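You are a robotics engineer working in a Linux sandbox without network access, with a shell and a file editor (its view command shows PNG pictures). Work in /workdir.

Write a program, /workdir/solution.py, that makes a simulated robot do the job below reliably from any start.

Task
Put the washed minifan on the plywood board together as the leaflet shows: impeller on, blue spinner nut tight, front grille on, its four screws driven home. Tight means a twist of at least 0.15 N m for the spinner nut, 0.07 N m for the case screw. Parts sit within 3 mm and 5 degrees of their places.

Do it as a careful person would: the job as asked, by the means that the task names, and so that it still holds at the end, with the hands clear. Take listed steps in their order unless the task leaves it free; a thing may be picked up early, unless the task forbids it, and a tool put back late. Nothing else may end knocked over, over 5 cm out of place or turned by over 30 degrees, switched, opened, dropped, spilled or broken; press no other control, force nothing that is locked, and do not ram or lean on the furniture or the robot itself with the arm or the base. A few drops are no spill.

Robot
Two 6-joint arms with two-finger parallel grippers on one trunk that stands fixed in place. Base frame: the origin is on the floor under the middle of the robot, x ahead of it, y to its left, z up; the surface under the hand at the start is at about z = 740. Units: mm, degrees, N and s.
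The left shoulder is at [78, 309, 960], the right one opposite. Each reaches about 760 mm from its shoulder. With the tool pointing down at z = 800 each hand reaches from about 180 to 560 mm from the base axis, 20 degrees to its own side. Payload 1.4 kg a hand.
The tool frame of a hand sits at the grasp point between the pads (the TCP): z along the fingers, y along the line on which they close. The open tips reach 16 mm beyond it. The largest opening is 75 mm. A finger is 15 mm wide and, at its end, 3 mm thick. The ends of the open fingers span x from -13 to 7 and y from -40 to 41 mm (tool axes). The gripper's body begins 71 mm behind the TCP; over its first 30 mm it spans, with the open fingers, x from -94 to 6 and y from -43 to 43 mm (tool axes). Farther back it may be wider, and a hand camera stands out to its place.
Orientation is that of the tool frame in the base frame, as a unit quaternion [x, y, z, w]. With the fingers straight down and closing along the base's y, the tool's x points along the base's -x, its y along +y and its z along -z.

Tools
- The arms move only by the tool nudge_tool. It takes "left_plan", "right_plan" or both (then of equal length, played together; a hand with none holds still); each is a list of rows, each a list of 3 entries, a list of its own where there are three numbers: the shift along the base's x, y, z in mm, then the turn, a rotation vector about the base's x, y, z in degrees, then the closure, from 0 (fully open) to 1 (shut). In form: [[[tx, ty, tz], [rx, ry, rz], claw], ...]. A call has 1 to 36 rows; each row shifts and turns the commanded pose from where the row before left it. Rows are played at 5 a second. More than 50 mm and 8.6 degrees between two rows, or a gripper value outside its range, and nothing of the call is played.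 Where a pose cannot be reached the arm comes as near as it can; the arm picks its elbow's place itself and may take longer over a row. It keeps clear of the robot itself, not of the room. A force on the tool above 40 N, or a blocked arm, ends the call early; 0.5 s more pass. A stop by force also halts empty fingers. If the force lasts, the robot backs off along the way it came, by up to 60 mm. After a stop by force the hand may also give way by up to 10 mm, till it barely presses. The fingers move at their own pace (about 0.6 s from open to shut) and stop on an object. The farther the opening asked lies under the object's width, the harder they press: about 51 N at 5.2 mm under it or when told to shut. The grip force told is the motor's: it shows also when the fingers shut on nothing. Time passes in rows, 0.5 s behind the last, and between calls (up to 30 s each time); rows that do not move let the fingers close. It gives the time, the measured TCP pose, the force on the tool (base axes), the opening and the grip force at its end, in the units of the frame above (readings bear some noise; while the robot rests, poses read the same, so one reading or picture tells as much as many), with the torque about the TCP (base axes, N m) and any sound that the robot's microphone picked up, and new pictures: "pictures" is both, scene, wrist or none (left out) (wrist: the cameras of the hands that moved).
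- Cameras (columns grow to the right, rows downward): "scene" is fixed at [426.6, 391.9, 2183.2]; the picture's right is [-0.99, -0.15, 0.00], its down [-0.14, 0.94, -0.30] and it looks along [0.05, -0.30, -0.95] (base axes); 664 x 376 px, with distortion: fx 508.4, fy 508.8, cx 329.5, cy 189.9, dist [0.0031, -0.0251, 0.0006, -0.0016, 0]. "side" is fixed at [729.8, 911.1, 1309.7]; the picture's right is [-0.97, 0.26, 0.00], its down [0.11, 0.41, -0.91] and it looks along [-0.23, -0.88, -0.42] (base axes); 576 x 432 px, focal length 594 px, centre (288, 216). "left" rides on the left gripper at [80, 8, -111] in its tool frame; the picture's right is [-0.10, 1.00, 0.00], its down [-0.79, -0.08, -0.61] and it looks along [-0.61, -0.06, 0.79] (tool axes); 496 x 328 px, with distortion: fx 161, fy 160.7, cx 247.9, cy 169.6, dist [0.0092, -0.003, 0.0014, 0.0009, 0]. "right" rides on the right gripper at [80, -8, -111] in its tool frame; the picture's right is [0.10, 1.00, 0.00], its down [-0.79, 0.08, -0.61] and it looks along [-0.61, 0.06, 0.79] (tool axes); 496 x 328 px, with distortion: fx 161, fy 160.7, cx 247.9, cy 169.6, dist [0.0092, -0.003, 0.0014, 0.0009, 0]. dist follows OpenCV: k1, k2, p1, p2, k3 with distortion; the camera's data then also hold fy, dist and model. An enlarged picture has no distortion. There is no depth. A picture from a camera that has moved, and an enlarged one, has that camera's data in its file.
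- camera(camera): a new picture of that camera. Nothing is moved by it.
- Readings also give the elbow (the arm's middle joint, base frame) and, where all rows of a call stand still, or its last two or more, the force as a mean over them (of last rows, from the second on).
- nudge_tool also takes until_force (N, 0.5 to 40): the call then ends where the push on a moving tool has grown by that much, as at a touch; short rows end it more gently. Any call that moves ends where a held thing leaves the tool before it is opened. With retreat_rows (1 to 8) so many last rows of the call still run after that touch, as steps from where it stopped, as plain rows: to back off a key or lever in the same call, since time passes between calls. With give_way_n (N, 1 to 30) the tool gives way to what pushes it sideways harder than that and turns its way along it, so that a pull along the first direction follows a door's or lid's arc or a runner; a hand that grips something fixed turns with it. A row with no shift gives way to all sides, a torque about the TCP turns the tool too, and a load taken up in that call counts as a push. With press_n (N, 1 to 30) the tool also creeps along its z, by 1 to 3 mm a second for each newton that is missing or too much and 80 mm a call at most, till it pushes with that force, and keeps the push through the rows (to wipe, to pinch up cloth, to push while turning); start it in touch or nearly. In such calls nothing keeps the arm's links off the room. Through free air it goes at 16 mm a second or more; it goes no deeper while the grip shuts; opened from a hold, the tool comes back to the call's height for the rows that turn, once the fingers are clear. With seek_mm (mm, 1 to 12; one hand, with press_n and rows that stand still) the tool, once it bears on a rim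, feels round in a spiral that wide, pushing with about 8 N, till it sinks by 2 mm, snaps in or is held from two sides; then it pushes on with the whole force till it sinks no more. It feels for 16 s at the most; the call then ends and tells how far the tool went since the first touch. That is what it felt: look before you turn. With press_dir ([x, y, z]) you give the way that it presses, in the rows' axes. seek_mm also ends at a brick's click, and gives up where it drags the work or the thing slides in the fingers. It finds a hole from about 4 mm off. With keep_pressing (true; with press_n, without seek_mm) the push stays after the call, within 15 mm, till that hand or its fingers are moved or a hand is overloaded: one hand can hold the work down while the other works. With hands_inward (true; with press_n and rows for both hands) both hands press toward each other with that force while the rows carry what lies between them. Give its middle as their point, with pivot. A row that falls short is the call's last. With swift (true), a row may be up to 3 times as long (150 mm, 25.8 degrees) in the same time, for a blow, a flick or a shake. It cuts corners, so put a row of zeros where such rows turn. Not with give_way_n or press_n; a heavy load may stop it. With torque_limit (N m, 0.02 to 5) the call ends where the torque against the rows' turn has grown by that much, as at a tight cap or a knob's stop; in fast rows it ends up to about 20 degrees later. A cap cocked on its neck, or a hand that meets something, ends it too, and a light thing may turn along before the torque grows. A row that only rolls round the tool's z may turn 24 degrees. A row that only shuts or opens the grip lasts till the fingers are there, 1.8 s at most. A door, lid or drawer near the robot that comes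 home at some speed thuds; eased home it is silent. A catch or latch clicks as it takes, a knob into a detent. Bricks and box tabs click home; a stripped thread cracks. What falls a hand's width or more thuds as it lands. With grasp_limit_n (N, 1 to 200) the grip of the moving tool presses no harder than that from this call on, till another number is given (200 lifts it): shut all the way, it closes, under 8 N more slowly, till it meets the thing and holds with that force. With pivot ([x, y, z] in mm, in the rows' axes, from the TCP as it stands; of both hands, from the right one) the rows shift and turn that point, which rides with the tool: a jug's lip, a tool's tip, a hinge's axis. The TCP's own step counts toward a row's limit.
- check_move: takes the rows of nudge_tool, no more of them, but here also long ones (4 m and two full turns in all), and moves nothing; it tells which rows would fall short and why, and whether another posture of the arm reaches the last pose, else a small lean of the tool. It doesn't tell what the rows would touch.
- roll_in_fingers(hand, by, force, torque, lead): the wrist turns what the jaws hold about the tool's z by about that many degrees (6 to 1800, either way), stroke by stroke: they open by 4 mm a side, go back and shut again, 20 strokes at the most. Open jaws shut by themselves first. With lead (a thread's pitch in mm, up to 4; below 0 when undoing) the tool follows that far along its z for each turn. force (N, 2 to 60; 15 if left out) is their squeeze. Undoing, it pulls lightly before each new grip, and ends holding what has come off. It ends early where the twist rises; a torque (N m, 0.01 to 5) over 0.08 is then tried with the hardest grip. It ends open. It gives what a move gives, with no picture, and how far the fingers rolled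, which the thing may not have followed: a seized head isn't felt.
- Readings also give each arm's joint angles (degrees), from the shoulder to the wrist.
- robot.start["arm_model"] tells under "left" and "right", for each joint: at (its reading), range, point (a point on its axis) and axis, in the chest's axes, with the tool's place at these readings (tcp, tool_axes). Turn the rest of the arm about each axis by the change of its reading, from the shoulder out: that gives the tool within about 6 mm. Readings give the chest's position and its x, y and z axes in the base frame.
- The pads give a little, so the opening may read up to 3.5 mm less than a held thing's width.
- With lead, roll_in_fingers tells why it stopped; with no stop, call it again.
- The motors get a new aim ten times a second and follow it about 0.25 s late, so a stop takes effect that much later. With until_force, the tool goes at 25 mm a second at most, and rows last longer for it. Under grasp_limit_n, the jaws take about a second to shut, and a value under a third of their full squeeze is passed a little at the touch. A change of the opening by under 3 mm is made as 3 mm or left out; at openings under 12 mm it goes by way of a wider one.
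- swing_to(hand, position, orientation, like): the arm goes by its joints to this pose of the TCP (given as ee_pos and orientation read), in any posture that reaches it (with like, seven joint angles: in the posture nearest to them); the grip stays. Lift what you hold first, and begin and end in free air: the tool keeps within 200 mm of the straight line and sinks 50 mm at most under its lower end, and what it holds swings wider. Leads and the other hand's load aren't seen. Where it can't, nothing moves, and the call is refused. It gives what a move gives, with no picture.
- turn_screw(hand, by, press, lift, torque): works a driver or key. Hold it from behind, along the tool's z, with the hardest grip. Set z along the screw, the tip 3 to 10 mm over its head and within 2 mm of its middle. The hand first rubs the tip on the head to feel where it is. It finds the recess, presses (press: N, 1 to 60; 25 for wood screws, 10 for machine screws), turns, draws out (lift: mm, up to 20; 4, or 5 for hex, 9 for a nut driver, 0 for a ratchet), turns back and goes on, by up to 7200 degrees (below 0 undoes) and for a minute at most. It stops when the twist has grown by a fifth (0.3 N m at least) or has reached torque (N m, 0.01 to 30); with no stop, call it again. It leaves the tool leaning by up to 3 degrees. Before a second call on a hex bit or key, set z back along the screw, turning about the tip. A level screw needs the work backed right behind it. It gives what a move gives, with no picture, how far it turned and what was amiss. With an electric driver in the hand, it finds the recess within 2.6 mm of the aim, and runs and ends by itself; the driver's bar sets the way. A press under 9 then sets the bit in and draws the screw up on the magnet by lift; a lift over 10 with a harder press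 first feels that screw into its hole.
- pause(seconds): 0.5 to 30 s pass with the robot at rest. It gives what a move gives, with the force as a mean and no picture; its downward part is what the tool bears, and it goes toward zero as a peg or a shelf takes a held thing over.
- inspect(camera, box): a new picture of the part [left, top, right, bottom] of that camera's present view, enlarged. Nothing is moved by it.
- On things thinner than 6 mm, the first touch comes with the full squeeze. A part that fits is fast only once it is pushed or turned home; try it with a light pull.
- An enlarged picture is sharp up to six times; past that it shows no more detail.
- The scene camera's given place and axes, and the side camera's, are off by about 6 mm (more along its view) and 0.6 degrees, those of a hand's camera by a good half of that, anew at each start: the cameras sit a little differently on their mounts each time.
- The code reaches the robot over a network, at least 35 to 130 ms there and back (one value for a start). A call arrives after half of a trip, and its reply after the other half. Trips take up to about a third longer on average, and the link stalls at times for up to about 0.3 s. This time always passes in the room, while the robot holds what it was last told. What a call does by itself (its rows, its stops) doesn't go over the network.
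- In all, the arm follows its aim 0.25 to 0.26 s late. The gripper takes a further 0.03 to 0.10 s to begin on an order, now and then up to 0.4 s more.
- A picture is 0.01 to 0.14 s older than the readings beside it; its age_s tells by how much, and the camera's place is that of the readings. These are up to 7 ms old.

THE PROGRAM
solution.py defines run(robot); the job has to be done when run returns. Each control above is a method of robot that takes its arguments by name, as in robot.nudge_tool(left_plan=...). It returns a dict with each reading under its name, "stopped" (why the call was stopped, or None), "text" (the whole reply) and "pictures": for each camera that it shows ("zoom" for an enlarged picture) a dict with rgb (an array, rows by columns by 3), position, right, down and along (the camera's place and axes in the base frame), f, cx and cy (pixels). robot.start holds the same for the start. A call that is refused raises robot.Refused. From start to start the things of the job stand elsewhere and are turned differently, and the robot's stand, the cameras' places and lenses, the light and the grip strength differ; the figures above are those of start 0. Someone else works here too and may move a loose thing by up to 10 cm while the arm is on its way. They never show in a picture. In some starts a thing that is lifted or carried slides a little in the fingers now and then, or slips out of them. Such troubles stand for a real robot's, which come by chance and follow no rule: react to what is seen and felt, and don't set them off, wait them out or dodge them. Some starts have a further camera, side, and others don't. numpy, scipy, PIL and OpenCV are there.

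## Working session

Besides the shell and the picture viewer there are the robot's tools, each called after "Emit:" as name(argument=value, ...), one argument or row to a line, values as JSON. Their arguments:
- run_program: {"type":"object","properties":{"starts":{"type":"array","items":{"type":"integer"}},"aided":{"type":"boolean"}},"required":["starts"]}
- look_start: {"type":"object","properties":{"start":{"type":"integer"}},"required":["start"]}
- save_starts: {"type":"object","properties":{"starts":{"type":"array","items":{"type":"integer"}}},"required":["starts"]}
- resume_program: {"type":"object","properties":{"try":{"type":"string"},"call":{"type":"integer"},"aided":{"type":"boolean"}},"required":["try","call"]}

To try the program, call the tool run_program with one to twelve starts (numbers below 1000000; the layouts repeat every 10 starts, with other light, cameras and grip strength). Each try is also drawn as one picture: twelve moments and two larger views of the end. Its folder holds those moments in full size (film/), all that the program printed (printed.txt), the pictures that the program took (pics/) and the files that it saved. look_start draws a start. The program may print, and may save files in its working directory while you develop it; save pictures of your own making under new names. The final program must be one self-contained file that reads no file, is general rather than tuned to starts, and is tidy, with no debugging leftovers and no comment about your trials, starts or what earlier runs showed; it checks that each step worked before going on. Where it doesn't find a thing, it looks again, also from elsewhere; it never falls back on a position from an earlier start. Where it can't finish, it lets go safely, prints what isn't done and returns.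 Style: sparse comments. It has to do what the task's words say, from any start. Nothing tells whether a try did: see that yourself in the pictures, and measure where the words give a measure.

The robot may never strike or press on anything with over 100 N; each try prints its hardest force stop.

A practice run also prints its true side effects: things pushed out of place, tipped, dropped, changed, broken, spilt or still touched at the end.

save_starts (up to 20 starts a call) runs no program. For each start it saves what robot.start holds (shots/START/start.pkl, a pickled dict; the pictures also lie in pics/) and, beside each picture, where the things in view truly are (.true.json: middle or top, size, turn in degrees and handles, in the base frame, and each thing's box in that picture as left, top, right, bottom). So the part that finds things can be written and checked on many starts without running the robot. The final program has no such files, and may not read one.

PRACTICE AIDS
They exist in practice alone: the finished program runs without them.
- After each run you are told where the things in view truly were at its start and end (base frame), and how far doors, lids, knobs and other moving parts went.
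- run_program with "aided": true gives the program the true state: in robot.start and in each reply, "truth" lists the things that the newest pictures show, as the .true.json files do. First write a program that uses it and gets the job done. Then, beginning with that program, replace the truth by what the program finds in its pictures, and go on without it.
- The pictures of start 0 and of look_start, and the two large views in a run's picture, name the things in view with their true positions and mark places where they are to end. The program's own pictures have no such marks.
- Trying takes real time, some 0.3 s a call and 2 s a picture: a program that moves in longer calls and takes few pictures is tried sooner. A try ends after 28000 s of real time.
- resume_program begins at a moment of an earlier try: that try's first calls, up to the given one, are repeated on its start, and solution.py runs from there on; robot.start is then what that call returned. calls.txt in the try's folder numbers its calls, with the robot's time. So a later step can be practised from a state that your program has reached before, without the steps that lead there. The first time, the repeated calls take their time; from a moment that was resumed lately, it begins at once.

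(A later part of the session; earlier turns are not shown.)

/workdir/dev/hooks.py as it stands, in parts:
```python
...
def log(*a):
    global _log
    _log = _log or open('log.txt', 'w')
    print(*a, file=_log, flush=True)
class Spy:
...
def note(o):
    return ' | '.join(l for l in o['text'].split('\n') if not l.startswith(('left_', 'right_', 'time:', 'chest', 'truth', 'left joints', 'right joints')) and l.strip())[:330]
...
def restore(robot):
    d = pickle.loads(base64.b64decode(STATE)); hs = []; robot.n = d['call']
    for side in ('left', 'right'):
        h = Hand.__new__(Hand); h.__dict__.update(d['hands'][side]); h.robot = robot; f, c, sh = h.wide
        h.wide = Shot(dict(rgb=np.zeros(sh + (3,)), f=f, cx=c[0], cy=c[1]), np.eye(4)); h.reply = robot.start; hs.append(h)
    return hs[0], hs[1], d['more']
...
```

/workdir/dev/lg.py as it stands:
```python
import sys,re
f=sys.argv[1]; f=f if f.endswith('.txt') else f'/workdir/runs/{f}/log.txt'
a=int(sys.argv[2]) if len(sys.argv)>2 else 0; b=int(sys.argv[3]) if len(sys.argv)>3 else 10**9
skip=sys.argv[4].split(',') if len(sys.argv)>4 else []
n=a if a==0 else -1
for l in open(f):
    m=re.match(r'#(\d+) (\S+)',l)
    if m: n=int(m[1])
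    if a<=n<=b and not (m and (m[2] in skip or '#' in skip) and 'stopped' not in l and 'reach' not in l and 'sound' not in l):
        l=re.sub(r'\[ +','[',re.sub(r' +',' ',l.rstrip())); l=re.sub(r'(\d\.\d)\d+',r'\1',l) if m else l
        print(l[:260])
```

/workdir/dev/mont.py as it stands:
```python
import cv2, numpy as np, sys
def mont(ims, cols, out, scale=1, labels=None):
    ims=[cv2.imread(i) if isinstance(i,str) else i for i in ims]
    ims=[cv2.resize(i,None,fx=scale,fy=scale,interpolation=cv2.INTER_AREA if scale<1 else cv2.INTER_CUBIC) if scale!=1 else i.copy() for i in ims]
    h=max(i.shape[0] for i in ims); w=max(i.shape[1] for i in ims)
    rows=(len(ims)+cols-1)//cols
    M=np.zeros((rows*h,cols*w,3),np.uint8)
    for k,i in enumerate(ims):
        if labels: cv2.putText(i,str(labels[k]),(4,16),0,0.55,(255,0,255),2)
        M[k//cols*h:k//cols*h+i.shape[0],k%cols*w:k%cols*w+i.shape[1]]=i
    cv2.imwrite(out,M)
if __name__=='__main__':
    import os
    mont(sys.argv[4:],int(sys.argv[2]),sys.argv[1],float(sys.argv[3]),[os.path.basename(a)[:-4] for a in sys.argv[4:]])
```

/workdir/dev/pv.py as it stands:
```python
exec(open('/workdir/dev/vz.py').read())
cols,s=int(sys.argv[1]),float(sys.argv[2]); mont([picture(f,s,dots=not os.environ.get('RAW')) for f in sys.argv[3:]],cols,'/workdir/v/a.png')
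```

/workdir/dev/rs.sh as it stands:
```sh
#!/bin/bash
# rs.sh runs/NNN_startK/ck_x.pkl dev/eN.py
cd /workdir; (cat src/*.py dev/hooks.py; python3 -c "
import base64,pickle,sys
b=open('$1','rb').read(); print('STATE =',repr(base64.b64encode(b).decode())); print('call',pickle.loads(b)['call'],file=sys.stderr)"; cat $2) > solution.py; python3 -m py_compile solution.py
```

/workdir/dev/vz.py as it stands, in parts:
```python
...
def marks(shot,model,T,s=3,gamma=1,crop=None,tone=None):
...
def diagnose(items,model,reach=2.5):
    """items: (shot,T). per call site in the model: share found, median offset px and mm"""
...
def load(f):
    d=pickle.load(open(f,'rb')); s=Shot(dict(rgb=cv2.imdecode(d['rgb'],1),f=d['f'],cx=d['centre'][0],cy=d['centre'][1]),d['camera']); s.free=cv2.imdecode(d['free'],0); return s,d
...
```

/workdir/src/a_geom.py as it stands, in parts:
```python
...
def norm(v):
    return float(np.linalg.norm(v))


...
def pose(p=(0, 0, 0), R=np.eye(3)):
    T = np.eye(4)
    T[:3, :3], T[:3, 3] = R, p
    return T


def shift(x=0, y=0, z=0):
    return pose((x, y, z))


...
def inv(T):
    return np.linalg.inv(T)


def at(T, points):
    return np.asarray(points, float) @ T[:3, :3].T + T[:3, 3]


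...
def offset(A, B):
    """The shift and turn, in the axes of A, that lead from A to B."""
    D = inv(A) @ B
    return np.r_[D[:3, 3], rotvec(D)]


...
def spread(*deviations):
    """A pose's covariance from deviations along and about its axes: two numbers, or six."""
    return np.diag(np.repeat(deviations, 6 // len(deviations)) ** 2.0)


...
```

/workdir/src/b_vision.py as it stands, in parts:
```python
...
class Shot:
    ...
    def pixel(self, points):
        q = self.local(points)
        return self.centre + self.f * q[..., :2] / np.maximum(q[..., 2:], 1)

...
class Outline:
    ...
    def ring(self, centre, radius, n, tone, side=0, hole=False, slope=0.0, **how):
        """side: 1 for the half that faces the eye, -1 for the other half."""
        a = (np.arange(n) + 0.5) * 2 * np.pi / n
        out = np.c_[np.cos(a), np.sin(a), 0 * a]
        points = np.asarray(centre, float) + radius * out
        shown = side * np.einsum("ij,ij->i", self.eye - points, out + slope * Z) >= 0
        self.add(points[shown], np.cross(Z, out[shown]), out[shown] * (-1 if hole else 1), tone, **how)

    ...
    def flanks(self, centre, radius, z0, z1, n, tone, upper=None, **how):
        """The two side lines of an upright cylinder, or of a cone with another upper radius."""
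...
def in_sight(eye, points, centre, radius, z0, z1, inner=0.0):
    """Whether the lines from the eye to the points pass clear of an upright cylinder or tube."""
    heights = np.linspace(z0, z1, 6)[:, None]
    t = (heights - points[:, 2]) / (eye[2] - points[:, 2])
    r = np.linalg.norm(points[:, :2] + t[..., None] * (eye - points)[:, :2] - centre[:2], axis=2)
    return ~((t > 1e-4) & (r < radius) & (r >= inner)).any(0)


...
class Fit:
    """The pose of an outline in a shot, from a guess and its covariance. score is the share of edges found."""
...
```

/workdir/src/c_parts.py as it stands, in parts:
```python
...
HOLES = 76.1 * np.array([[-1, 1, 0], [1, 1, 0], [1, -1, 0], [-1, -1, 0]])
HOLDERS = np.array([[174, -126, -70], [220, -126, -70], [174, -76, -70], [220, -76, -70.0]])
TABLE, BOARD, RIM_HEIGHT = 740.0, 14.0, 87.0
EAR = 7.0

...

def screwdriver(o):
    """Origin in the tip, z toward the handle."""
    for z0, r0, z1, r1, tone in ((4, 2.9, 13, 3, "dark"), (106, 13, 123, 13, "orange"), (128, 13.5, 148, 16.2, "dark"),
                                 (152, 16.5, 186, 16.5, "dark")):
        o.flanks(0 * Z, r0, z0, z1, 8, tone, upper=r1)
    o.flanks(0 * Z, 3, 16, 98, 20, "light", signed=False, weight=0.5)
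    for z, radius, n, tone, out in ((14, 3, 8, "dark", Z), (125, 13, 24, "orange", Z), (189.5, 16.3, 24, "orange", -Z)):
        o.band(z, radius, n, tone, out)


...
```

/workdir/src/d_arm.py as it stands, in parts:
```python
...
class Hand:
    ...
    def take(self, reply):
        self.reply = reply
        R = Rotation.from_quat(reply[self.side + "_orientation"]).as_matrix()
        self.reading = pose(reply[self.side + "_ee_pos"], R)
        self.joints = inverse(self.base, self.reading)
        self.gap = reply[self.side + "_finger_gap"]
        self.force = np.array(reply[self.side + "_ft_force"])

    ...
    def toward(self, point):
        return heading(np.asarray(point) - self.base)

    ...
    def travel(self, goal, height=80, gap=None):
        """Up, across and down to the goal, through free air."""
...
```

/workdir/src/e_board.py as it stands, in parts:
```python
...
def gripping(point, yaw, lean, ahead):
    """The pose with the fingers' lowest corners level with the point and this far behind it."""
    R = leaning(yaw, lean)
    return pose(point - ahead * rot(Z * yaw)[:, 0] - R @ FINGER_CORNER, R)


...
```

```bash
cd /workdir && sed -n 60,120p runs/021_start2/log.txt | cut -c1-330; echo; python3 dev/lg.py 018_start2 0 999 settle,travel | cut -c1-200 | head -50; python3 dev/lg.py 020_start2 92 104 | cut -c1-200
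```

```text
      TRUE case screw [459.0, -259.0, 773.0] -77.0 0 [764.0, 782.0]
      TRUE case screw [411.0, -270.0, 773.0] -77.0 0 [764.0, 782.0]
CHECKPOINT s_in 153
#154 travel t207.6 r at [268.62 -23.88 -60.31] err [1.32 0.42 0.99] [-0.12  0.07  0.26] F [0.  0.1 1.7] M [0.02, 0.04, -0.03] gap 0.0 0.1  
#155 run t210.5 r at [268.59 -24.92 -71.5 ] err [15.96  0.46 14.32] [-0.04 -3.71  0.11] F [-4.5  0.4 14.2] M [-0.01, 0.01, 0.0] gap 0.0 0.0  
  F [0, 0, -3] read [-4.49  0.46 14.2 ] dq [0.   0.96 0.63 2.08 0.1  0.01] got [ 0.03  0.07 -0.03 -0.09  0.02 -0.15] tau [-0.23  5.46  2.24  0.76  0.02  0.01] K [388.73 352.3  193.81  20.17  14.82   2.4 ]
#156 run t212.9 r at [268.13 -24.76 -74.26] err [32.34  1.21 25.06] [-0.01 -7.88  0.07] F [-9.3 -0.8 26.8] M [0.01, -0.02, 0.04] gap 0.0 0.1  
  F [0, 0, -6] read [-9.31 -0.67 26.8 ] dq [0.   1.92 1.26 4.15 0.2  0.03] got [ 0.12  0.48  0.52 -1.56 -0.05 -0.11] tau [ 0.25 10.16  3.87  1.35  0.25  0.09] K [-122.66  403.33  302.03   13.58   56.26   39.89]
#157 run t215.5 r at [267.18 -29.84 -82.59] err [49.78  1.28 33.13] [  0.03 -11.65   0.12] F [-12.   -0.9  36.7] M [0.03, -0.12, 0.05] gap 0.0 0.0  
  F [0, 0, -10] read [-12.01  -0.73  36.7 ] dq [0.   3.2  2.1  6.92 0.34 0.05] got [ 0.07  1.38  0.86 -1.67  0.05 -0.2 ] tau [ 0.26 13.86  5.32  1.92  0.3   0.1 ] K [-205.74  436.22  245.71   12.82   60.8    23.46]
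#158 run t216.5 r at [270.79 -16.99 -70.92] err [0. 0. 0.] [-0. -0.  0.] F [-4.1 -0.9 11.6] M [0.02, 0.01, 0.0] gap 0.0 0.1 stopped in row 2 (right hand): the force on the tool passed its limit at 45 N (the readings are from after the stop); the commanded pose is now the measured one stops so far: 1, the hardest at 45 N | stoppe
  F [0, 0, -15] read [-4.11 -0.84 11.6 ] dq [ 0.    4.8   3.15 10.38  0.51  0.07] got [ 0.02  0.72  1.   -4.97 -0.08 -0.29] tau [0.39 4.47 1.72 0.69 0.2  0.04] K [-1056.81    62.75    45.9      2.56    19.69     6.55]
#159 run t222.0 r at [271.57 -11.01 -71.09] err [0. 0. 0.] [-0. -0. -0.] F [-0.9 -0.2  6.4] M [-0.04, -0.08, -0.03] gap 0.0 0.0 stopped in row 25 (right hand): the force on the tool passed its limit at 43 N (the readings are from after the stop); the commanded pose is now the measured one stops so far: 2, the hardest at 45 N | s
  F [0, 0, -20] read [-0.9  -0.19  6.4 ] dq [ 0.    6.41  4.2  13.85  0.68  0.09] got [-0.05  1.44  2.05 -9.47  0.26 -0.17] tau [0.12 2.85 1.61 0.81 0.12 0.02] K [135.44  32.89  42.93   1.99  15.8    3.95]
#160 run t229.1 r at [247.09   7.65 -69.07] err [0. 0. 0.] [ 0. -0. -0.] F [ 0.8 -1.3 13.1] M [-0.09, 1.73, 0.1] gap 0.0 0.1 stopped in row 33 (right hand): the arm was blocked (hand on something outside); the commanded pose is now the measured one stops so far: 3, the hardest at 45 N | stopped in row 33 (right hand): the arm wa
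  F [0, 4, -20] read [ 0.78 -1.31 13.1 ] dq [ 1.34  6.39  4.17 13.74  4.49  1.1 ] got [  1.2    3.15   1.92 -15.14   5.67   1.74] tau [ 0.57  4.63  2.53  0.45  0.06 -0.  ] K [235.55  81.83  64.35   0.89  -3.07   0.09]
#161 run t236.6 r at [287.39   2.   -71.52] err [0. 0. 0.] [-0.  0. -0.] F [-1.1  0.7  7.4] M [-0.02, -0.07, 0.01] gap 0.0 0.1 stopped in row 35 (right hand): the arm was blocked (hand on something outside); the commanded pose is now the measured one stops so far: 4, the hardest at 45 N | stopped in row 35 (right hand): the arm 
  F [0, -4, -20] read [-1.09  0.72  7.4 ] dq [-1.34  6.42  4.22 13.95 -3.13 -0.92] got [ -0.66   3.88   1.81 -16.32  -2.28  -0.32] tau [-0.35  3.39  1.89  1.04 -0.03 -0.  ] K [29.86 76.45 44.71  1.96  2.28  0.04]
#162 run t243.6 r at [277.11  13.55 -71.77] err [0. 0. 0.] [0. 0. 0.] F [-0.2  0.   4.4] M [0.02, -0.07, 0.01] gap 0.0 0.1 stopped in row 32 (right hand): the arm was blocked (hand on something outside); the commanded pose is now the measured one stops so far: 5, the hardest at 45 N | stopped in row 32 (right hand): the arm was 
  F [4, 0, -20] read [-0.2  0.   4.4] dq [-0.01  5.88  3.06  8.99  0.71  0.14] got [ -0.27   5.11   0.1  -16.75   0.83  -0.13] tau [-0.01  2.17  1.35  0.74 -0.   -0.01] K [ -2.6  160.04  26.09   1.65   2.11  -2.56]
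#163 run t251.7 r at [272.69   0.43 -71.76] err [0. 0. 0.] [-0. -0. -0.] F [-1.2  0.1  6.2] M [-0.04, -0.06, 0.0] gap 0.0 0.0 stopped in row 36 (right hand): the arm was blocked (hand on something outside); the commanded pose is now the measured one stops so far: 6, the hardest at 45 N | stopped in row 36 (right hand): the arm w
  F [-4, 0, -20] read [-1.2   0.12  6.2 ] dq [ 0.01  6.93  5.33 18.71  0.65  0.04] got [ -0.05   3.16   2.06 -14.6    0.73  -0.17] tau [-0.06  2.75  1.45  0.79  0.03  0.03] K [-59.36  41.89  25.39   1.35 -23.16   6.87]
#164 run t257.5 r at [269.42 -13.91 -83.7 ] err [65.88  2.98 31.93] [  0.82 -14.85   0.12] F [ 0.2  0.4 27.1] M [-0.01, -0.29, 0.03] gap 0.0 0.0  stops so far: 6, the hardest at 45 N
  F [0, 0, -10] read [ 0.21  0.4  27.1 ] dq [0.   3.2  2.1  6.92 0.34 0.05] got [-0.04  3.4  -0.35 -5.7   0.69  0.09] tau [-0.22 12.73  8.1   3.88  0.04  0.01] K [ -312.06 -3711.42   189.9     17.6     -6.74    -9.45]
#165 run t261.3 r at [269.66 -13.73 -72.96] err [27.16  2.16 12.82] [ 0.47 -5.93 -0.06] F [ 4.7 -0.5  9.4] M [-0.01, -0.21, 0.02] gap 0.0 0.0  stops so far: 6, the hardest at 45 N
  F [0, 0, -3] read [ 4.69 -0.57  9.4 ] dq [0.   0.96 0.63 2.08 0.1  0.01] got [ 0.08  1.58 -0.84 -3.01  0.21  0.28] tau [0.27 5.42 4.82 2.39 0.14 0.03] K [-186.19 -497.88  188.28   26.98  -70.36   -6.86]
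#166 run t263.1 r at [264.51 -43.01 -55.82] err [-18.1   -0.27 -14.58] [0.16 5.28 0.05] F [ 3.1  0.2 -1.9] M [0.01, -0.03, -0.01] gap 0.0 0.1  stops so far: 6, the hardest at 45 N

 f001_nut score 0.69 n 87 off [-3.46 -2.15 -0.1 0.45 -0.48 -0. ] 0.2s
 f002_nut score 0.82 n 89 off [0.91 -0.16 -0.08 -0.45 0.04 -0. ] 0.1s
#87 pick t140.2 l at [-110.8 -145.1 -66.5] err [-1.3 -0.5 0.0] [0.3 0.3 -0.1] F [0. 1.1 0.9] M [0.0, 0.0, -0.0] gap 52.0 0.1
#89 pick t143.6 l at [-110.5 -143.3 -66.9] err [0.4 -0.4 -0.4] [-0.4 -0.2 0.1] F [0.3 0.3 4.6] M [0.0, 0.1, 0.0] gap 26.2 34.7
#90 pick t145.5 l at [-112.1 -143.0 -43.9] err [0.4 1.3 -2.3] [-0.2 -0.1 0.2] F [-2. 0.2 -1.5] M [-0.0, 0.0, 0.0] gap 26.2 35.2
held [5.39 0. 19.73] [43.81 -150.34 -9.77]
 f003_nut score 0.65 n 55 off [-0.06 -0.09 0.07 -0.04 0.1 -0. ] 0.1s
held [5.46 -0.04 19.63] [43.79 -150.24 -9.78]
 TRUE spinner nut [483.0, -28.0, 860.0] 41.0 1 [851.0, 870.0]
 f004_cage score 0.90 n 279 off [-1.91 0.91 1.48 -0.03 -0.16 0.12] 0.3s
seen True
 TRUE spinner nut [483.0, -25.0, 857.0] 42.0 0 [847.0, 866.0]
CHECKPOINT nut_over 98
#99 run t155.1 l at [-2.4 -4.0 23.3] err [-1.0 -0.1 -0.2] [0.3 -0.1 0.0] F [-0.7 0.5 0.5] M [0.0, -0.0, -0.0] gap 26.2 34.3
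 z 2 [-0.23 -0.97 1.79]
#100 run t156.2 l at [-2.6 -3.0 21.4] err [-0.1 0.3 -0.1] [0.2 -0.2 0.0] F [4.5 -4.2 0.7] M [0.0, 0.0, 0.0] gap 26.2 34.8
 z 0 [-0.39 0.02 -0.09]
#101 run t157.2 l at [-1.6 -3.7 20.8] err [-0.5 -0.7 1.2] [0.1 -0.2 0.0] F [0.6 0.3 0.7] M [-0.0, 0.0, 0.0] gap 26.2 34.7
 z -2 [0.62 -0.64 -0.7 ]
#102 run t158.4 l at [-1.7 -3.3 17.8] err [-0.1 -0.6 0.2] [0.1 -0.2 0.0] F [2.6 -3.3 0.4] M [-0.0, 0.0, -0.0] gap 26.2 34.5
 z -4 [0.58 -0.23 -3.69]
#103 run t159.6 l at [-2.2 -3.2 15.6 ] err [-0.1 -0.1 -0.0] [-0.0 -0.2 0.1] F [0. -0.4 -0.2] M [-0.0, -0.0, 0.0] gap 26.2 34.5
 z -6 [0.09 -0.13 -5.99]
#104 run t160.8 l at [-2.0 -3.0 14.3 ] err [0. -0.3 0.6] [-0.1 -0.2 -0. ] F [1.2 -3. 3.7] M [0.1, 0.1, 0.0] gap 26.2 34.6
 z -8 [0.35 0.01 -7.28]
 TRUE fan impeller [483.0, -26.0, 815.0] -51.0 0 [800.0, 830.0]
 TRUE spinner nut [483.0, -26.0, 845.0] 42.0 0 [835.0, 854.0]
#106 run t164.0 l at [-4.0 -0.4 13.6] err [-0.5 -1.1 2.3] [-0.2 -0.0 0.3] F [-4.6 2. 0. ] M [0.0, -0.1, 0.0] gap 26.2 34.7
 turned [1.07 -0.79 -7.95]
#107 relax t164.8 l at [-3.7 -0.5 13.9] err [-0.1 -0.3 0.3] [0. -0. -0.] F [-3.3 1. -2.1] M [-0.0, -0.0, 0.0] gap 26.2 34.2
#108 run t166.4 l at [-3.5 -0.8 14.0] err [-0.3 -0.6 0.4] [0. -0.0 -0.1] F [-1.5 1.3 -0.1] M [0.0, -0.0, -0.0] gap 36.0 0.0
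 f005_nut score 0.58 n 90 off [1.84 -1.43 -0.61 -0.21 0.28 0. ] 0.1s
 TRUE fan impeller [483.0, -25.0, 815.0] -52.0 0 [800.0, 830.0]
 TRUE spinner nut [483.0, -25.0, 845.0] -48.0 0 [835.0, 854.0]
 nut [1.84 -1.43 -7.89]
#110 run t169.7 l at [-2.1 -2.9 14.9] err [0.1 -0.1 0.5] [-0.1 -0.2 -0.1] F [-4.9 4.2 0.3] M [0.0, 0.0, -0.0] gap 36.0 0.1
#111 run t171.9 l at [-0.6 -1.9 14.9] err [1.4 -1.4 0.6] [-0.3 -0.1 -0.1] F [-0.8 2. 0.4] M [0.0, -0.0, 0.0] gap 26.9 32.9
#112 run t174.9 l at [-2.2 -0.4 13.9] err [-0.1 -2.9 1.9] [-1.1 -0.1 0.4] F [-4.6 2.3 1. ] M [0.0, 0.0, 0.0] gap 26.9 33.0
 turned [3.23 -0.87 -7.58]
#113 relax t175.8 l at [-1.6 -0.2 14.8] err [0.3 -0.5 0.9] [-0.0 0.2 -0.0] F [2. -2. 2.6] M [0.0, -0.0, 0.0] gap 26.9 33.9
#114 run t177.0 l at [-1.8 -0.0 14.3] err [0.5 -0.2 0.4] [-0.0 0.2 0.0] F [-1. 1.8 -0.6] M [0.0, -0.0, 0.0] gap 35.9 0.0
 f006_nut score 0.70 n 90 off [0.75 -0.55 -0.81 0.09 0.54 -0. ] 0.1s
 TRUE fan impeller [483.0, -26.0, 815.0] -52.0 0 [800.0, 830.0]
 TRUE spinner nut [483.0, -26.0, 844.0] -138.0 0 [835.0, 854.0]
 nut [0.75 -0.55 -7.41]
#116 run t180.2 l at [-2.1 -2.6 14.9] err [0.4 -0.0 -0.0] [0.1 0.0 -0.1] F [-4.6 3.3 0. ] M [-0.0, 0.0, -0.0] gap 35.9 0.1
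#117 run t182.2 l at [-0.7 -1.9 14.8] err [1.4 -1.2 -0.1] [-0.2 -0.0 0.0] F [-2. 1.8 0. ] M [-0.0, 0.0, 0.0] gap 26.0 32.0
#118 run t185.2 l at [-2.2 -0.4 13.8] err [-0.1 -2.9 1.9] [-0.7 0.0 0.2] F [-3.8 2.8 -0.1] M [-0.1, 0.0, 0.0] gap 26.0 31.9
 turned [3.08 -0.91 -7.74]
#119 relax t186.1 l at [-1.9 -0.6 14.2] err [-0.1 -0.3 0.4] [-0.1 0.1 0.0] F [-4. 1.7 0.9] M [0.0, -0.2, 0.0] gap 26.0 32.4
#94 travel t137.0 l at [-31.8 -96.9 106.9] err [-0.0 0.0 -0.2 ] [0.2 0.1 -0.4] F [1.2 -2.1 0.1] M [-0.0, 0.0, -0.0] gap 66.0 0.0
 f031_grille score 0.83 n 323 off [-0.58 0.92 1.15 0.06 -0.04 0.33] 0.1s
 f032_posts score 0.83 n 21 off [-0.02 0.01 -0.02 0.01 0.01 -0.06] 0.1s
 TRUE front grille [483.0, -27.0, 854.0] -77.0 0 [834.0, 873.0]
 TRUE motor cage [491.0, -25.0, 797.0] -77.0 0 [754.0, 841.0]
#97 travel t140.9 l at [-61. 89.8 46.3] err [1. 1.5 1.0] [-0.2 -0.5 0.7] F [1. 0.2 1.3] M [-0.0, 0.0, -0.0] gap 66.0 0.0
#100 travel t144.0 l at [82.2 74.1 49.7] err [-0.2 -0.5 0.4] [0.4 0.6 -0.2] F [-2.4 0.8 0. ] M [0.0, 0.0, -0.0] gap 66.0 0.0
#103 travel t147.1 l at [92.5 -72.7 46.0] err [0.1 -0.0 -0.7] [-0.0 -0.3 -0.2] F [1.3 -1.4 0.6] M [0.0, 0.0, -0.0] gap 66.0 0.1
```

```bash
cd /workdir && cat > dev/e17.py <<'E'
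def run(robot):
    robot=Spy(robot); L,R,more=restore(robot); h=R
    p=at(h.board,(270,-20,-87)); T=gripping(p,h.toward(p),36,0); h.travel(shift(z=30)@T,gap=0)
    def step(v,n=1,rest=0,tag=''):
        a=h.reading[:3,3].copy(); o=robot.nudge_tool(right_plan=n*[[list(map(float,v)),[0,0,0],1.0]]+rest*[[[0,0,0],[0,0,0],1.0]]); h.take(o)
        log(tag,v,n,'moved',h.reading[:3,3]-a,'at',h.reading[:3,3],'F',h.force,note(o))
    for k in range(10): step((0,0,-.7),tag='air')
    for k in range(8): step((0,.5,0),tag='airy')
    step((0,0,-2),9,tag='down')
    for k in range(12): step((0,0,-1),2,tag='press')
    for k in range(6): step((0,0,1),2,tag='back')
    step((0,0,2),10,tag='up')
    step((0,0,-2),20,tag='onecall')
    step((0,0,0),2,tag='still')
    step((0,0,0),2,tag='still')
    step((0,0,-1),2,tag='press')
    step((0,0,-1),2,tag='press')
    step((0,0,2),22,tag='up')
    log(robot.last['text'])
E
dev/rs.sh runs/020_start2/ck_grille.pkl dev/e17.py
```

```text
call 108
```

Emit:
resume_program(
  try="020_start2",
  call=108,
  aided=true,
)

```text
start 2: the program ran to its end; ended at 212 s after 45 calls; force stops 0; side effects: none; picture: runs/022_start2/film.png
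truly, at the start (base frame, mm): fan impeller middle [661.0, -109.0, 769.0], turned -76.0 degrees; front grille middle [480.0, 321.0, 773.0], turned -76.0 degrees; spinner nut middle [377.0, 149.0, 763.0], turned -9.0 degrees; case screw middle [458.0, -122.0, 773.0], turned -76.0 degrees; case screw middle [517.0, -154.0, 773.0], turned -76.0 degrees; case screw middle [469.0, -166.0, 773.0], turned -76.0 degrees; cross screwdriver middle [615.0, -238.0, 769.0], turned 14.0 degrees; motor cage middle [547.0, 80.0, 797.0], turned -76.0 degrees; fan board middle [539.0, 78.0, 780.0], turned -76.0 degrees
truly, at the end (base frame, mm): fan impeller middle [605.0, -213.0, 769.0], turned -76.0 degrees; front grille middle [483.0, -27.0, 854.0], turned -77.0 degrees; spinner nut middle [322.0, 46.0, 763.0], turned -10.0 degrees; case screw middle [449.0, -215.0, 773.0], turned -77.0 degrees; case screw middle [401.0, -226.0, 773.0], turned -77.0 degrees; case screw middle [459.0, -259.0, 773.0], turned -77.0 degrees; case screw middle [411.0, -270.0, 773.0], turned -77.0 degrees; cross screwdriver middle [557.0, -344.0, 769.0], turned 14.0 degrees; fan board middle [483.0, -28.0, 780.0], turned -77.0 degrees; motor cage middle [491.0, -25.0, 797.0], turned -77.0 degrees; perfume box middle [710.0, -526.0, 758.0], turned -79.0 degrees; hair oil box middle [793.0, -506.0, 757.0], turned -74.0 degrees; serum box middle [875.0, -486.0, 755.0], turned -73.0 degrees; soap box middle [738.0, -643.0, 754.0], turned -72.0 degrees; night cream box middle [821.0, -623.0, 760.0], turned -69.0 degrees
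```

```bash
cd /workdir && cut -c1-200 runs/022_start2/log.txt
```

```text
#109 travel t160.2 r at [268.71 -25.13 -39.86] err [-0.9  -0.02  1.07] [ 0.01 -0.29  0.07] F [-0.7 -0.7  1.2] M [0.02, 0.0, 0.03] gap 0.0 46.1  
air (0, 0, -0.7) 1 moved [-0.1 -0.4 -1.7] at [ 526.2 -291.6  796.9] F [-1.   0.1 -0.4] 
air (0, 0, -0.7) 1 moved [0.  0.  0.1] at [ 526.2 -291.6  797. ] F [-1.5  0.4 -0.2] 
air (0, 0, -0.7) 1 moved [-0.5  1.  -1.1] at [ 525.7 -290.6  795.9] F [-1.3 -0.4  1.1] 
air (0, 0, -0.7) 1 moved [ 0.8 -0.1 -1.1] at [ 526.5 -290.7  794.8] F [-0.8 -0.5  0.4] 
air (0, 0, -0.7) 1 moved [ 0.  -0.2 -0.4] at [ 526.5 -290.9  794.4] F [0.2 0.5 1.2] 
air (0, 0, -0.7) 1 moved [-0.1  0.   0. ] at [ 526.4 -290.9  794.4] F [-0.1  0.4  1. ] 
air (0, 0, -0.7) 1 moved [ 0.5 -0.1 -1.9] at [ 526.9 -291.   792.5] F [-0.2 -0.1  0. ] 
air (0, 0, -0.7) 1 moved [0.1 0.  0.2] at [ 527.  -291.   792.7] F [-0.6 -0.3  0.5] 
air (0, 0, -0.7) 1 moved [ 0.1 -0.4 -0.6] at [ 527.1 -291.4  792.1] F [-0.1  0.2 -0.4] 
air (0, 0, -0.7) 1 moved [-0.7  0.3 -1.7] at [ 526.4 -291.1  790.4] F [0.2 0.6 0.6] 
airy (0, 0.5, 0) 1 moved [0.7 0.7 0.2] at [ 527.1 -290.4  790.6] F [-1.8 -0.1 -0.5] 
airy (0, 0.5, 0) 1 moved [0. 0. 0.] at [ 527.1 -290.4  790.6] F [-2.4  1.   1. ] 
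airy (0, 0.5, 0) 1 moved [ 0.2  0.9 -0.8] at [ 527.3 -289.5  789.8] F [-0.8 -0.3  1. ] 
airy (0, 0.5, 0) 1 moved [0.3 0.5 0.3] at [ 527.6 -289.   790.1] F [-2.1 -0.6  1.1] 
airy (0, 0.5, 0) 1 moved [-0.2 -0.1  0. ] at [ 527.4 -289.1  790.1] F [ 0.  -0.4  0. ] 
airy (0, 0.5, 0) 1 moved [0.  0.4 0.1] at [ 527.4 -288.7  790.2] F [ 2.2  0.3 -0.3] 
airy (0, 0.5, 0) 1 moved [-0.2  0.1 -0.2] at [ 527.2 -288.6  790. ] F [0.1 0.1 0.4] 
airy (0, 0.5, 0) 1 moved [0.7 0.6 0.4] at [ 527.9 -288.   790.4] F [0.5 0.2 0.3] 
down (0, 0, -2) 9 moved [ -0.8   0.2 -16.8] at [ 527.1 -287.8  773.6] F [-0.5 -1.   0.7] 
press (0, 0, -1) 2 moved [ 0.   0.4 -2.7] at [ 527.1 -287.4  770.9] F [-1.1 -1.3  1.4] 
press (0, 0, -1) 2 moved [ 0.8 -0.5 -1.4] at [ 527.9 -287.9  769.5] F [-2.  -0.2  1.7] 
press (0, 0, -1) 2 moved [ 0.8 -0.5 -0.4] at [ 528.7 -288.4  769.1] F [-0.3  0.4  2. ] 
press (0, 0, -1) 2 moved [ 1.4  0.8 -0.5] at [ 530.1 -287.6  768.6] F [-3.2 -0.8  5.7] 
press (0, 0, -1) 2 moved [ 2.   0.  -0.1] at [ 532.1 -287.6  768.5] F [-2.8 -1.   2.8] 
press (0, 0, -1) 2 moved [ 2.6 -0.2 -0.5] at [ 534.7 -287.8  768. ] F [-5.   0.3  9.8] 
press (0, 0, -1) 2 moved [ 2.1  0.4 -0.5] at [ 536.8 -287.4  767.5] F [-4.2 -0.5 10.6] 
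press (0, 0, -1) 2 moved [ 1.7  0.5 -0.2] at [ 538.5 -286.9  767.3] F [-5.2  0.6 12.1] 
press (0, 0, -1) 2 moved [ 2.  -0.6 -0.4] at [ 540.5 -287.5  766.9] F [-3.8 -0.9 13.4] 
press (0, 0, -1) 2 moved [ 1.8  0.1 -0.2] at [ 542.3 -287.4  766.7] F [-4.9  0.4 14.4] 
press (0, 0, -1) 2 moved [ 2.8  0.8 -0.4] at [ 545.1 -286.6  766.3] F [-6.9  0.6 17.2] 
press (0, 0, -1) 2 moved [ 1.3  0.  -0.2] at [ 546.4 -286.6  766.1] F [-6.4 -0.2 17.2] 
back (0, 0, 1) 2 moved [0.3 0.2 0.3] at [ 546.7 -286.4  766.4] F [-5.8 -0.1 15.4] 
back (0, 0, 1) 2 moved [ 0.2 -0.3  0.6] at [ 546.9 -286.7  767. ] F [-2.2  0.1 11.2] 
back (0, 0, 1) 2 moved [ 0.1 -0.2  0.7] at [ 547.  -286.9  767.7] F [2.  0.3 7.3] 
back (0, 0, 1) 2 moved [-1.1 -0.2  0.5] at [ 545.9 -287.1  768.2] F [2.4 0.6 4.2] 
back (0, 0, 1) 2 moved [-2.6  0.1  0.2] at [ 543.3 -287.   768.4] F [ 2.9 -0.3  2.5] 
back (0, 0, 1) 2 moved [-1.2 -0.3  0.3] at [ 542.1 -287.3  768.7] F [ 0.9 -0.5  1.5] 
up (0, 0, 2) 10 moved [-13.7   0.2  11.2] at [ 528.4 -287.1  779.9] F [-0.3 -0.2 -0.5] 
onecall (0, 0, -2) 20 moved [ 26.    1.  -15.2] at [ 554.4 -286.1  764.7] F [-6.9 -0.5 21.1] 
still (0, 0, 0) 2 moved [0.1 0.  0. ] at [ 554.5 -286.1  764.7] F [-8.4  0.4 21.1] 
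still (0, 0, 0) 2 moved [0. 0. 0.] at [ 554.5 -286.1  764.7] F [-7.8 -0.6 21.6] 
press (0, 0, -1) 2 moved [ 2.9 -0.5 -0.1] at [ 557.4 -286.6  764.6] F [-6.6 -0.4 20.8] 
press (0, 0, -1) 2 moved [ 2.3  0.3 -0.8] at [ 559.7 -286.3  763.8] F [-6.9  0.5 21.3] 
up (0, 0, 2) 22 moved [-32.4  -2.2  15.2] at [ 527.3 -288.5  779. ] F [ 0.   0.  -1.7] 
time: 211.9
left_ee_pos: [321.8, 446.9, 1006.7]
left_orientation: [-0.248, 0.965, 0.017, 0.077]
left_ft_force: [-0.4, 0.5, 0.5]
left_moment: [0.01, -0.01, 0.0]
left_finger_gap: 66.0
left_grasp_force: 0.0
left_joint angles: [-29.4, 7.6, 0.0, 89.6, 73.7, 89.6, -0.5]
left_elbow: [108.0, 326.8, 1221.9]
right_ee_pos: [527.3, -288.5, 779.0]
right_orientation: [0.013, 0.95, -0.015, 0.311]
right_ft_force: [0.0, 0.0, -1.7]
right_moment: [0.04, -0.03, 0.02]
right_finger_gap: 0.0
right_grasp_force: 44.8
right_joint angles: [2.4, 36.7, 0.0, 110.4, -3.2, 93.6, 2.8]
right_elbow: [238.1, -292.0, 1172.1]
right joints allow a turn about the tool's z of: [110.0, -120.0]
chest position: [0.0, -0.1, 960.0]
chest axes: [[1.0, 0.0, 0.0], [0.0, 1.0, 0.0], [0.0, 0.0, 1.0]]
```

```bash
cd /workdir && sed -n 125,155p runs/021_start2/calls.txt | cut -c1-330; cat runs/021_start2/printed.txt | head; python3 -c "
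import numpy as np
np.set_printoptions(precision=2,suppress=True,linewidth=200)
s=np.load('runs/021_start2/stiff.npy'); print(len(s)); print(s[11:28])"
```

```text
125 179.0 s nudge_tool
126 179.2 s inspect
127 180.4 s nudge_tool
128 181.2 s nudge_tool
129 181.3 s inspect
130 181.5 s check_move
131 181.6 s check_move
132 181.7 s check_move
133 181.9 s check_move
134 182.0 s check_move
135 182.1 s check_move
136 186.4 s nudge_tool
137 186.5 s inspect
138 187.7 s nudge_tool
139 188.9 s nudge_tool
140 190.2 s nudge_tool
141 190.3 s inspect
142 191.5 s nudge_tool
143 192.7 s nudge_tool
144 193.9 s nudge_tool
145 194.0 s inspect
146 195.2 s nudge_tool
147 196.5 s nudge_tool
148 197.7 s nudge_tool
149 197.8 s inspect
150 198.6 s nudge_tool
151 199.6 s nudge_tool
152 202.1 s nudge_tool
153 202.2 s inspect
154 207.6 s nudge_tool
155 210.5 s nudge_tool
38
[[ -0.05  -0.2    0.31  -0.28   0.11  -0.22  -0.26   0.49   0.39   0.19  -0.07  -0.02  38.17  57.83  45.91  40.1   -3.18   2.48]
 [ -0.06   0.52  -0.13  -0.3    0.08   0.02  -0.07  -0.25  -0.74  -0.46  -0.06   0.02 -26.49   5.76 114.11  15.82  -0.36   0.71]
 [ -0.06  -0.3    0.76  -0.64   0.11  -0.23  -0.13  -0.11  -0.6   -0.65  -0.02  -0.    38.17  57.94  45.88  40.02  -3.18   2.48]
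 [ -0.06  -0.28   1.17  -1.07   0.11  -0.23   0.43  -0.64  -0.99  -0.84   0.08   0.03  38.17  57.94  45.88  40.02  -3.18   2.48]
 [  0.06  -0.16   0.94  -1.09   0.02  -0.18  -0.08   0.35   0.57   0.49  -0.03  -0.06  38.06  57.86  46.51  39.61  -3.09   2.44]
 [  0.06  -0.12   1.33  -1.51   0.02  -0.18  -0.07   0.31   0.39   0.29  -0.01   0.02  38.06  57.86  46.51  39.61  -3.09   2.44]
 [  0.06  -0.08   1.71  -1.93   0.02  -0.18  -0.33  -0.26   0.02   0.17  -0.07  -0.01  38.06  57.86  46.51  39.61  -3.09   2.44]
 [  0.12  -0.03   1.99  -2.25   0.01  -0.23  -0.05  -0.04  -0.13  -0.16  -0.02  -0.05  38.    57.85  46.6   39.52  -3.08   2.49]
 [  0.12   0.02   2.35  -2.66   0.01  -0.23   0.27   0.19  -0.01  -0.1    0.08   0.02  38.    57.85  46.6   39.52  -3.08   2.49]
 [  0.06   0.13   2.22  -2.34   0.11   0.28  -0.16  -0.79  -0.92  -0.66  -0.06  -0.04  38.06  57.8   47.07  38.78  -3.17   1.98]
 [  0.06   0.19   2.56  -2.74   0.11   0.28  -0.09   0.32  -0.03  -0.2   -0.02  -0.02  38.06  57.8   47.07  38.78  -3.17   1.98]
 [  0.18  -0.07   3.17  -3.03  -0.25   0.25  -0.33   0.39   1.05   1.07  -0.1   -0.06  37.87  57.87  43.91  41.82  -2.92   1.72]
 [  0.11  -0.11   3.05  -2.93  -0.07   0.09   0.17   0.02   0.05   0.06   0.     0.    37.95  57.91  44.02  41.72  -3.11   1.89]
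 [  0.12  -1.36   5.4   -3.93  -0.03   0.11   0.27  -0.74  -1.12  -1.14   0.07   0.03  37.83  60.47  29.52  53.56  -3.07   1.78]
 [ -0.05  -0.05   0.47  -0.48  -0.05   0.24  -0.02   0.72   0.46   0.17  -0.    -0.04   2.03  35.72 114.97 -10.74  -3.29   2.3 ]
 [ -0.03   0.89   0.66   2.16   0.08   0.16  -0.23   5.46   2.24   0.76   0.02   0.01   2.01  37.43 115.58 -13.17  -3.32   2.39]
 [ -0.12   1.44   0.73   5.71   0.26   0.13   0.25  10.16   3.87   1.35   0.25   0.09   2.1   37.83 116.14 -14.64  -3.39   2.43]]
```

```bash
cd /workdir && RAW=1 python3 dev/pv.py 3 1 runs/021_start2/s_hover.pkl runs/021_start2/s_around.pkl runs/021_start2/s_lifted.pkl runs/021_start2/s_over.pkl runs/021_start2/s_obs0.pkl runs/021_start2/s_obs_z-8.pkl
```

```text
(no output)
```

View /workdir/v/a.png

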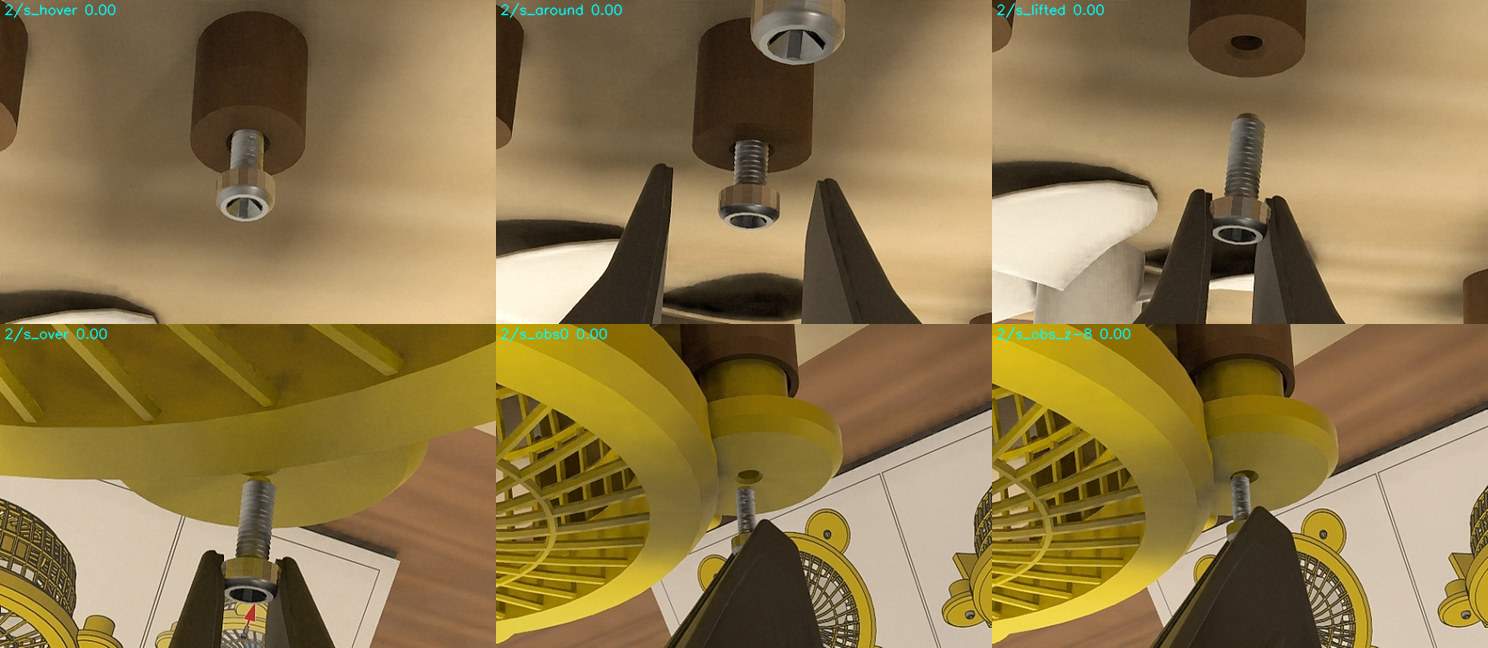

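```bash
cd /workdir && python3 - <<'E'
import re
s=open('src/c_parts.py').read()
s=s.replace('''def screwdriver(o):''','''def head(o):
    """Origin in the middle of the head's top."""
    o.ring((0, 0, 0), 2.9, 24, "light", hole=True)
    o.ring((0, 0, 0), 3.7, 24, "light", side=1)
    o.ring((0, 0, -1), 4.3, 24, "white", side=-1, weight=0.5)


def screw(o):
    """Origin in the middle of the head's top."""
    head(o)
    o.flanks(0 * Z, 2.45, -7, 2 - SCREW, 12, "white")
    o.ring((0, 0, 1.3 - SCREW), 2.4, 16, "white", side=1)


def ear(o):
    """The grille's ear on the x side of its ring, with the origin in its hole."""
    clear = lambda p: in_sight(o.eye, p, -norm(HOLES[0]) * X, 98, -2, 9) & (np.hypot(p[:, 0] + norm(HOLES[0]), p[:, 1]) > 101)
    o.ring((0, 0, -1), 2.9, 20, "light", hole=True, side=-1, keep=clear)
    o.ring((0, 0, 0), 4, 20, "light", hole=True, side=1, keep=clear)
    o.ring((0, 0, -2), 26, 60, "yellow", side=-1, keep=clear, signed=False, weight=0.5)


def screwdriver(o):''').replace("EAR = 7.0","EAR, SCREW = 7.0, 18.5")
open('src/c_parts.py','w').write(s)
E
cat > dev/t22.py <<'E'
exec(open('/workdir/dev/vz.py').read())
r='/workdir/runs/021_start2/'
ck=pickle.load(open(r+'ck_s_over.pkl','rb')); held=ck['more']['held']@shift(z=SCREW)
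hf=load(r+'f002_holders.pkl')[1]['pose']; out=[]; items=[]
for n in ('s_hover','s_around','s_lifted','s_over'):
    s,d=load(r+n+'.pkl'); m=d['meta']
    g=hf@pose(HOLDERS[2]+12*Z) if n in('s_hover','s_around') else m['hand']@held
    f=Fit(s,screw,g,spread(1.5,2),6); print(n,f.score,f.count,offset(g,f.pose),np.sqrt(np.linalg.inv(f.information+np.linalg.inv(spread(1.5,2))).diagonal())); items.append((s,f.pose))
    im=marks(s,screw,f.pose,3,.8); u,v=s.pixel(at(f.pose,-9*Z))*3; out.append(cv2.getRectSubPix(im,(330,520),(u,v)))
diagnose(items[2:],screw)
mont(out,4,'/workdir/v/a.png')
E
python3 dev/t22.py
```

```text
s_hover 0.6801555958664605 80 [ 0.1   1.19  0.52 -0.32 -0.19  0.  ] [0.05 0.66 0.45 0.47 0.29 2.  ]
s_around 0.6904436594012467 80 [-1.36  0.53  1.89 -0.55  0.21 -0.  ] [0.07 0.68 0.26 0.51 0.29 2.  ]
s_lifted 0.6718275447698177 48 [-0.43 -1.47  2.42 -0.77  1.18  0.  ] [0.12 0.75 0.29 0.67 0.57 2.  ]
s_over 0.7911034321237806 48 [-0.21 -1.88  2.5  -0.87  1.76 -0.  ] [0.14 0.65 0.26 0.63 0.57 2.  ]
  23 found 1.00 px -0.09 mm -0.01 mad 0.25 con 1.10 | o.ring((0, 0, 0), 2.9, 24, "light", hole=True)
   8 found 1.00 px  0.52 mm  0.07 mad 0.27 con 0.80 | o.ring((0, 0, 0), 3.7, 24, "light", side=1)
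   7 found 1.00 px  1.15 mm  0.17 mad 0.40 con 0.17 | o.ring((0, 0, -1), 4.3, 24, "white", side=-1, weight=0.5)
  42 found 0.93 px -0.02 mm -0.00 mad 0.21 con 0.20 | o.flanks(0 * Z, 2.45, -7, 2 - SCREW, 12, "white")
  16 found 0.94 px  0.34 mm  0.05 mad 0.28 con 0.40 | o.ring((0, 0, 1.3 - SCREW), 2.4, 16, "white", side=1)
```

View /workdir/v/a.png

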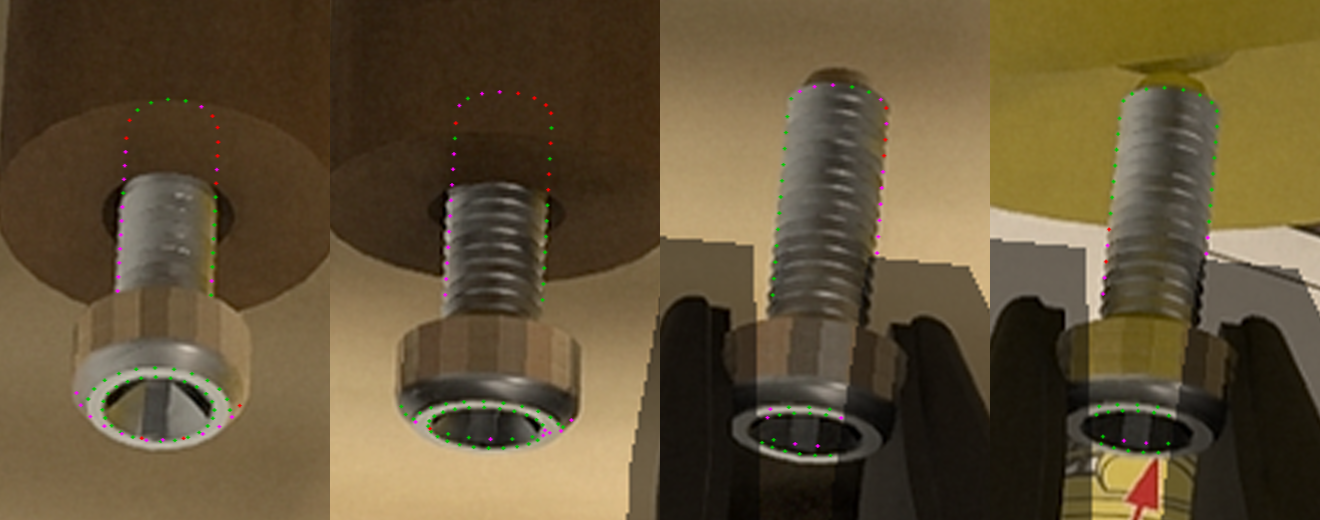

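```bash
cd /workdir && for r in runs/020_start* runs/017_start* runs/016_start*; do echo $r; grep -h "pick t" $r/log.txt | sed 's/err.*gap/gap/' | cut -c1-260; done
```

```text
runs/020_start0
#53 pick t86.2 l at [-248.24  -10.96  -43.55] gap 65.9 0.0  
#54 pick t88.2 l at [-248.81  -10.56  -44.34] gap 41.0 34.2  
#55 pick t89.9 l at [-247.57  -12.4   -23.99] gap 41.0 34.4  
runs/020_start2
#53 pick t90.9 l at [-254.12   -2.21  -43.38] gap 66.0 0.1  
#55 pick t93.5 l at [-254.41   -0.81  -43.58] gap 41.0 34.1  
#56 pick t95.2 l at [-253.61   -0.19  -19.23] gap 25.8 0.0 stopped in row 6 (left hand): the held thing left the tool; the commanded pose is now the measured one stopped in row 6 (left hand): the held thing left the tool; the commanded pose is now the measured
#57 pick t96.2 l at [-253.43   -0.33  -19.43] gap 66.5 0.1  
#67 pick t107.3 l at [-254.5    -2.95  -42.49] gap 66.0 0.1  
#68 pick t109.2 l at [-254.3    -2.99  -42.79] gap 41.0 34.2  
#69 pick t111.0 l at [-255.21   -3.51  -20.57] gap 41.0 34.3  
runs/020_start3
#54 pick t97.0 l at [-255.02   -2.52  -43.11] gap 65.9 0.1  
#56 pick t99.5 l at [-253.57   -3.06  -44.09] gap 40.8 35.3  
#57 pick t101.3 l at [-255.42   -6.19  -22.13] gap 40.8 35.4  
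runs/020_start4
#53 pick t83.8 l at [-249.81   -7.28  -42.72] gap 66.1 0.1  
#56 pick t86.8 l at [-248.97   -6.1   -40.45] gap 40.6 31.8  
#57 pick t88.6 l at [-247.51   -8.09  -17.85] gap 40.6 31.9  
runs/020_start7
#53 pick t85.9 l at [-252.29  -10.68  -44.43] gap 66.0 0.0  
#55 pick t88.5 l at [-254.23  -10.33  -45.79] gap 41.2 32.6  
#56 pick t90.3 l at [-253.74  -12.23  -24.87] gap 41.2 32.3  
runs/020_start9
#53 pick t89.6 l at [-252.66   -8.36  -43.73] gap 66.1 0.1  
#56 pick t92.9 l at [-253.39   -7.66  -43.74] gap 41.0 30.9  
#57 pick t94.6 l at [-254.59  -11.62  -23.45] gap 41.0 30.7  
runs/017_start0
#53 pick t86.5 r at [215.24  74.46 -52.83] gap 55.8 0.1  
#55 pick t89.9 r at [213.74  74.77 -51.92] gap 30.2 34.4  
#56 pick t91.6 r at [213.74  75.16 -28.91] gap 30.2 34.5  
#85 pick t129.9 l at [-121.98 -147.66  -68.61] gap 51.8 0.0  
#86 pick t132.2 l at [-121.64 -147.43  -68.72] gap 26.3 34.2  
#87 pick t134.0 l at [-121.09 -147.    -45.41] gap 26.3 34.2  
runs/017_start2
#57 pick t96.7 r at [208.42  70.21 -51.24] gap 55.8 0.1  
#58 pick t99.3 r at [209.19  70.8  -52.09] gap 30.8 35.1  
#59 pick t101.1 r at [208.57  70.28 -27.92] gap 30.8 34.2  
#87 pick t140.3 l at [-109.66 -144.06  -67.72] gap 52.0 0.1  
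#90 pick t144.7 l at [-110.7  -143.19  -66.9 ] gap 26.2 35.2  
#91 pick t146.5 l at [-111.5  -143.61  -43.96] gap 26.2 34.4  
runs/017_start3
#54 pick t97.0 r at [209.88  74.09 -50.59] gap 56.0 0.0  
#56 pick t100.3 r at [209.59  73.35 -52.15] gap 30.9 35.1  
#57 pick t102.1 r at [209.09  71.61 -30.25] gap 30.9 36.0  
#86 pick t142.0 l at [-130.27 -143.25  -68.54] gap 52.0 0.0  
#91 pick t148.0 l at [-128.67 -142.72  -67.38] gap 26.9 35.1  
#92 pick t149.8 l at [-129.09 -142.47  -43.24] gap 26.9 35.0  
runs/017_start4
runs/016_start2
runs/016_start4
```

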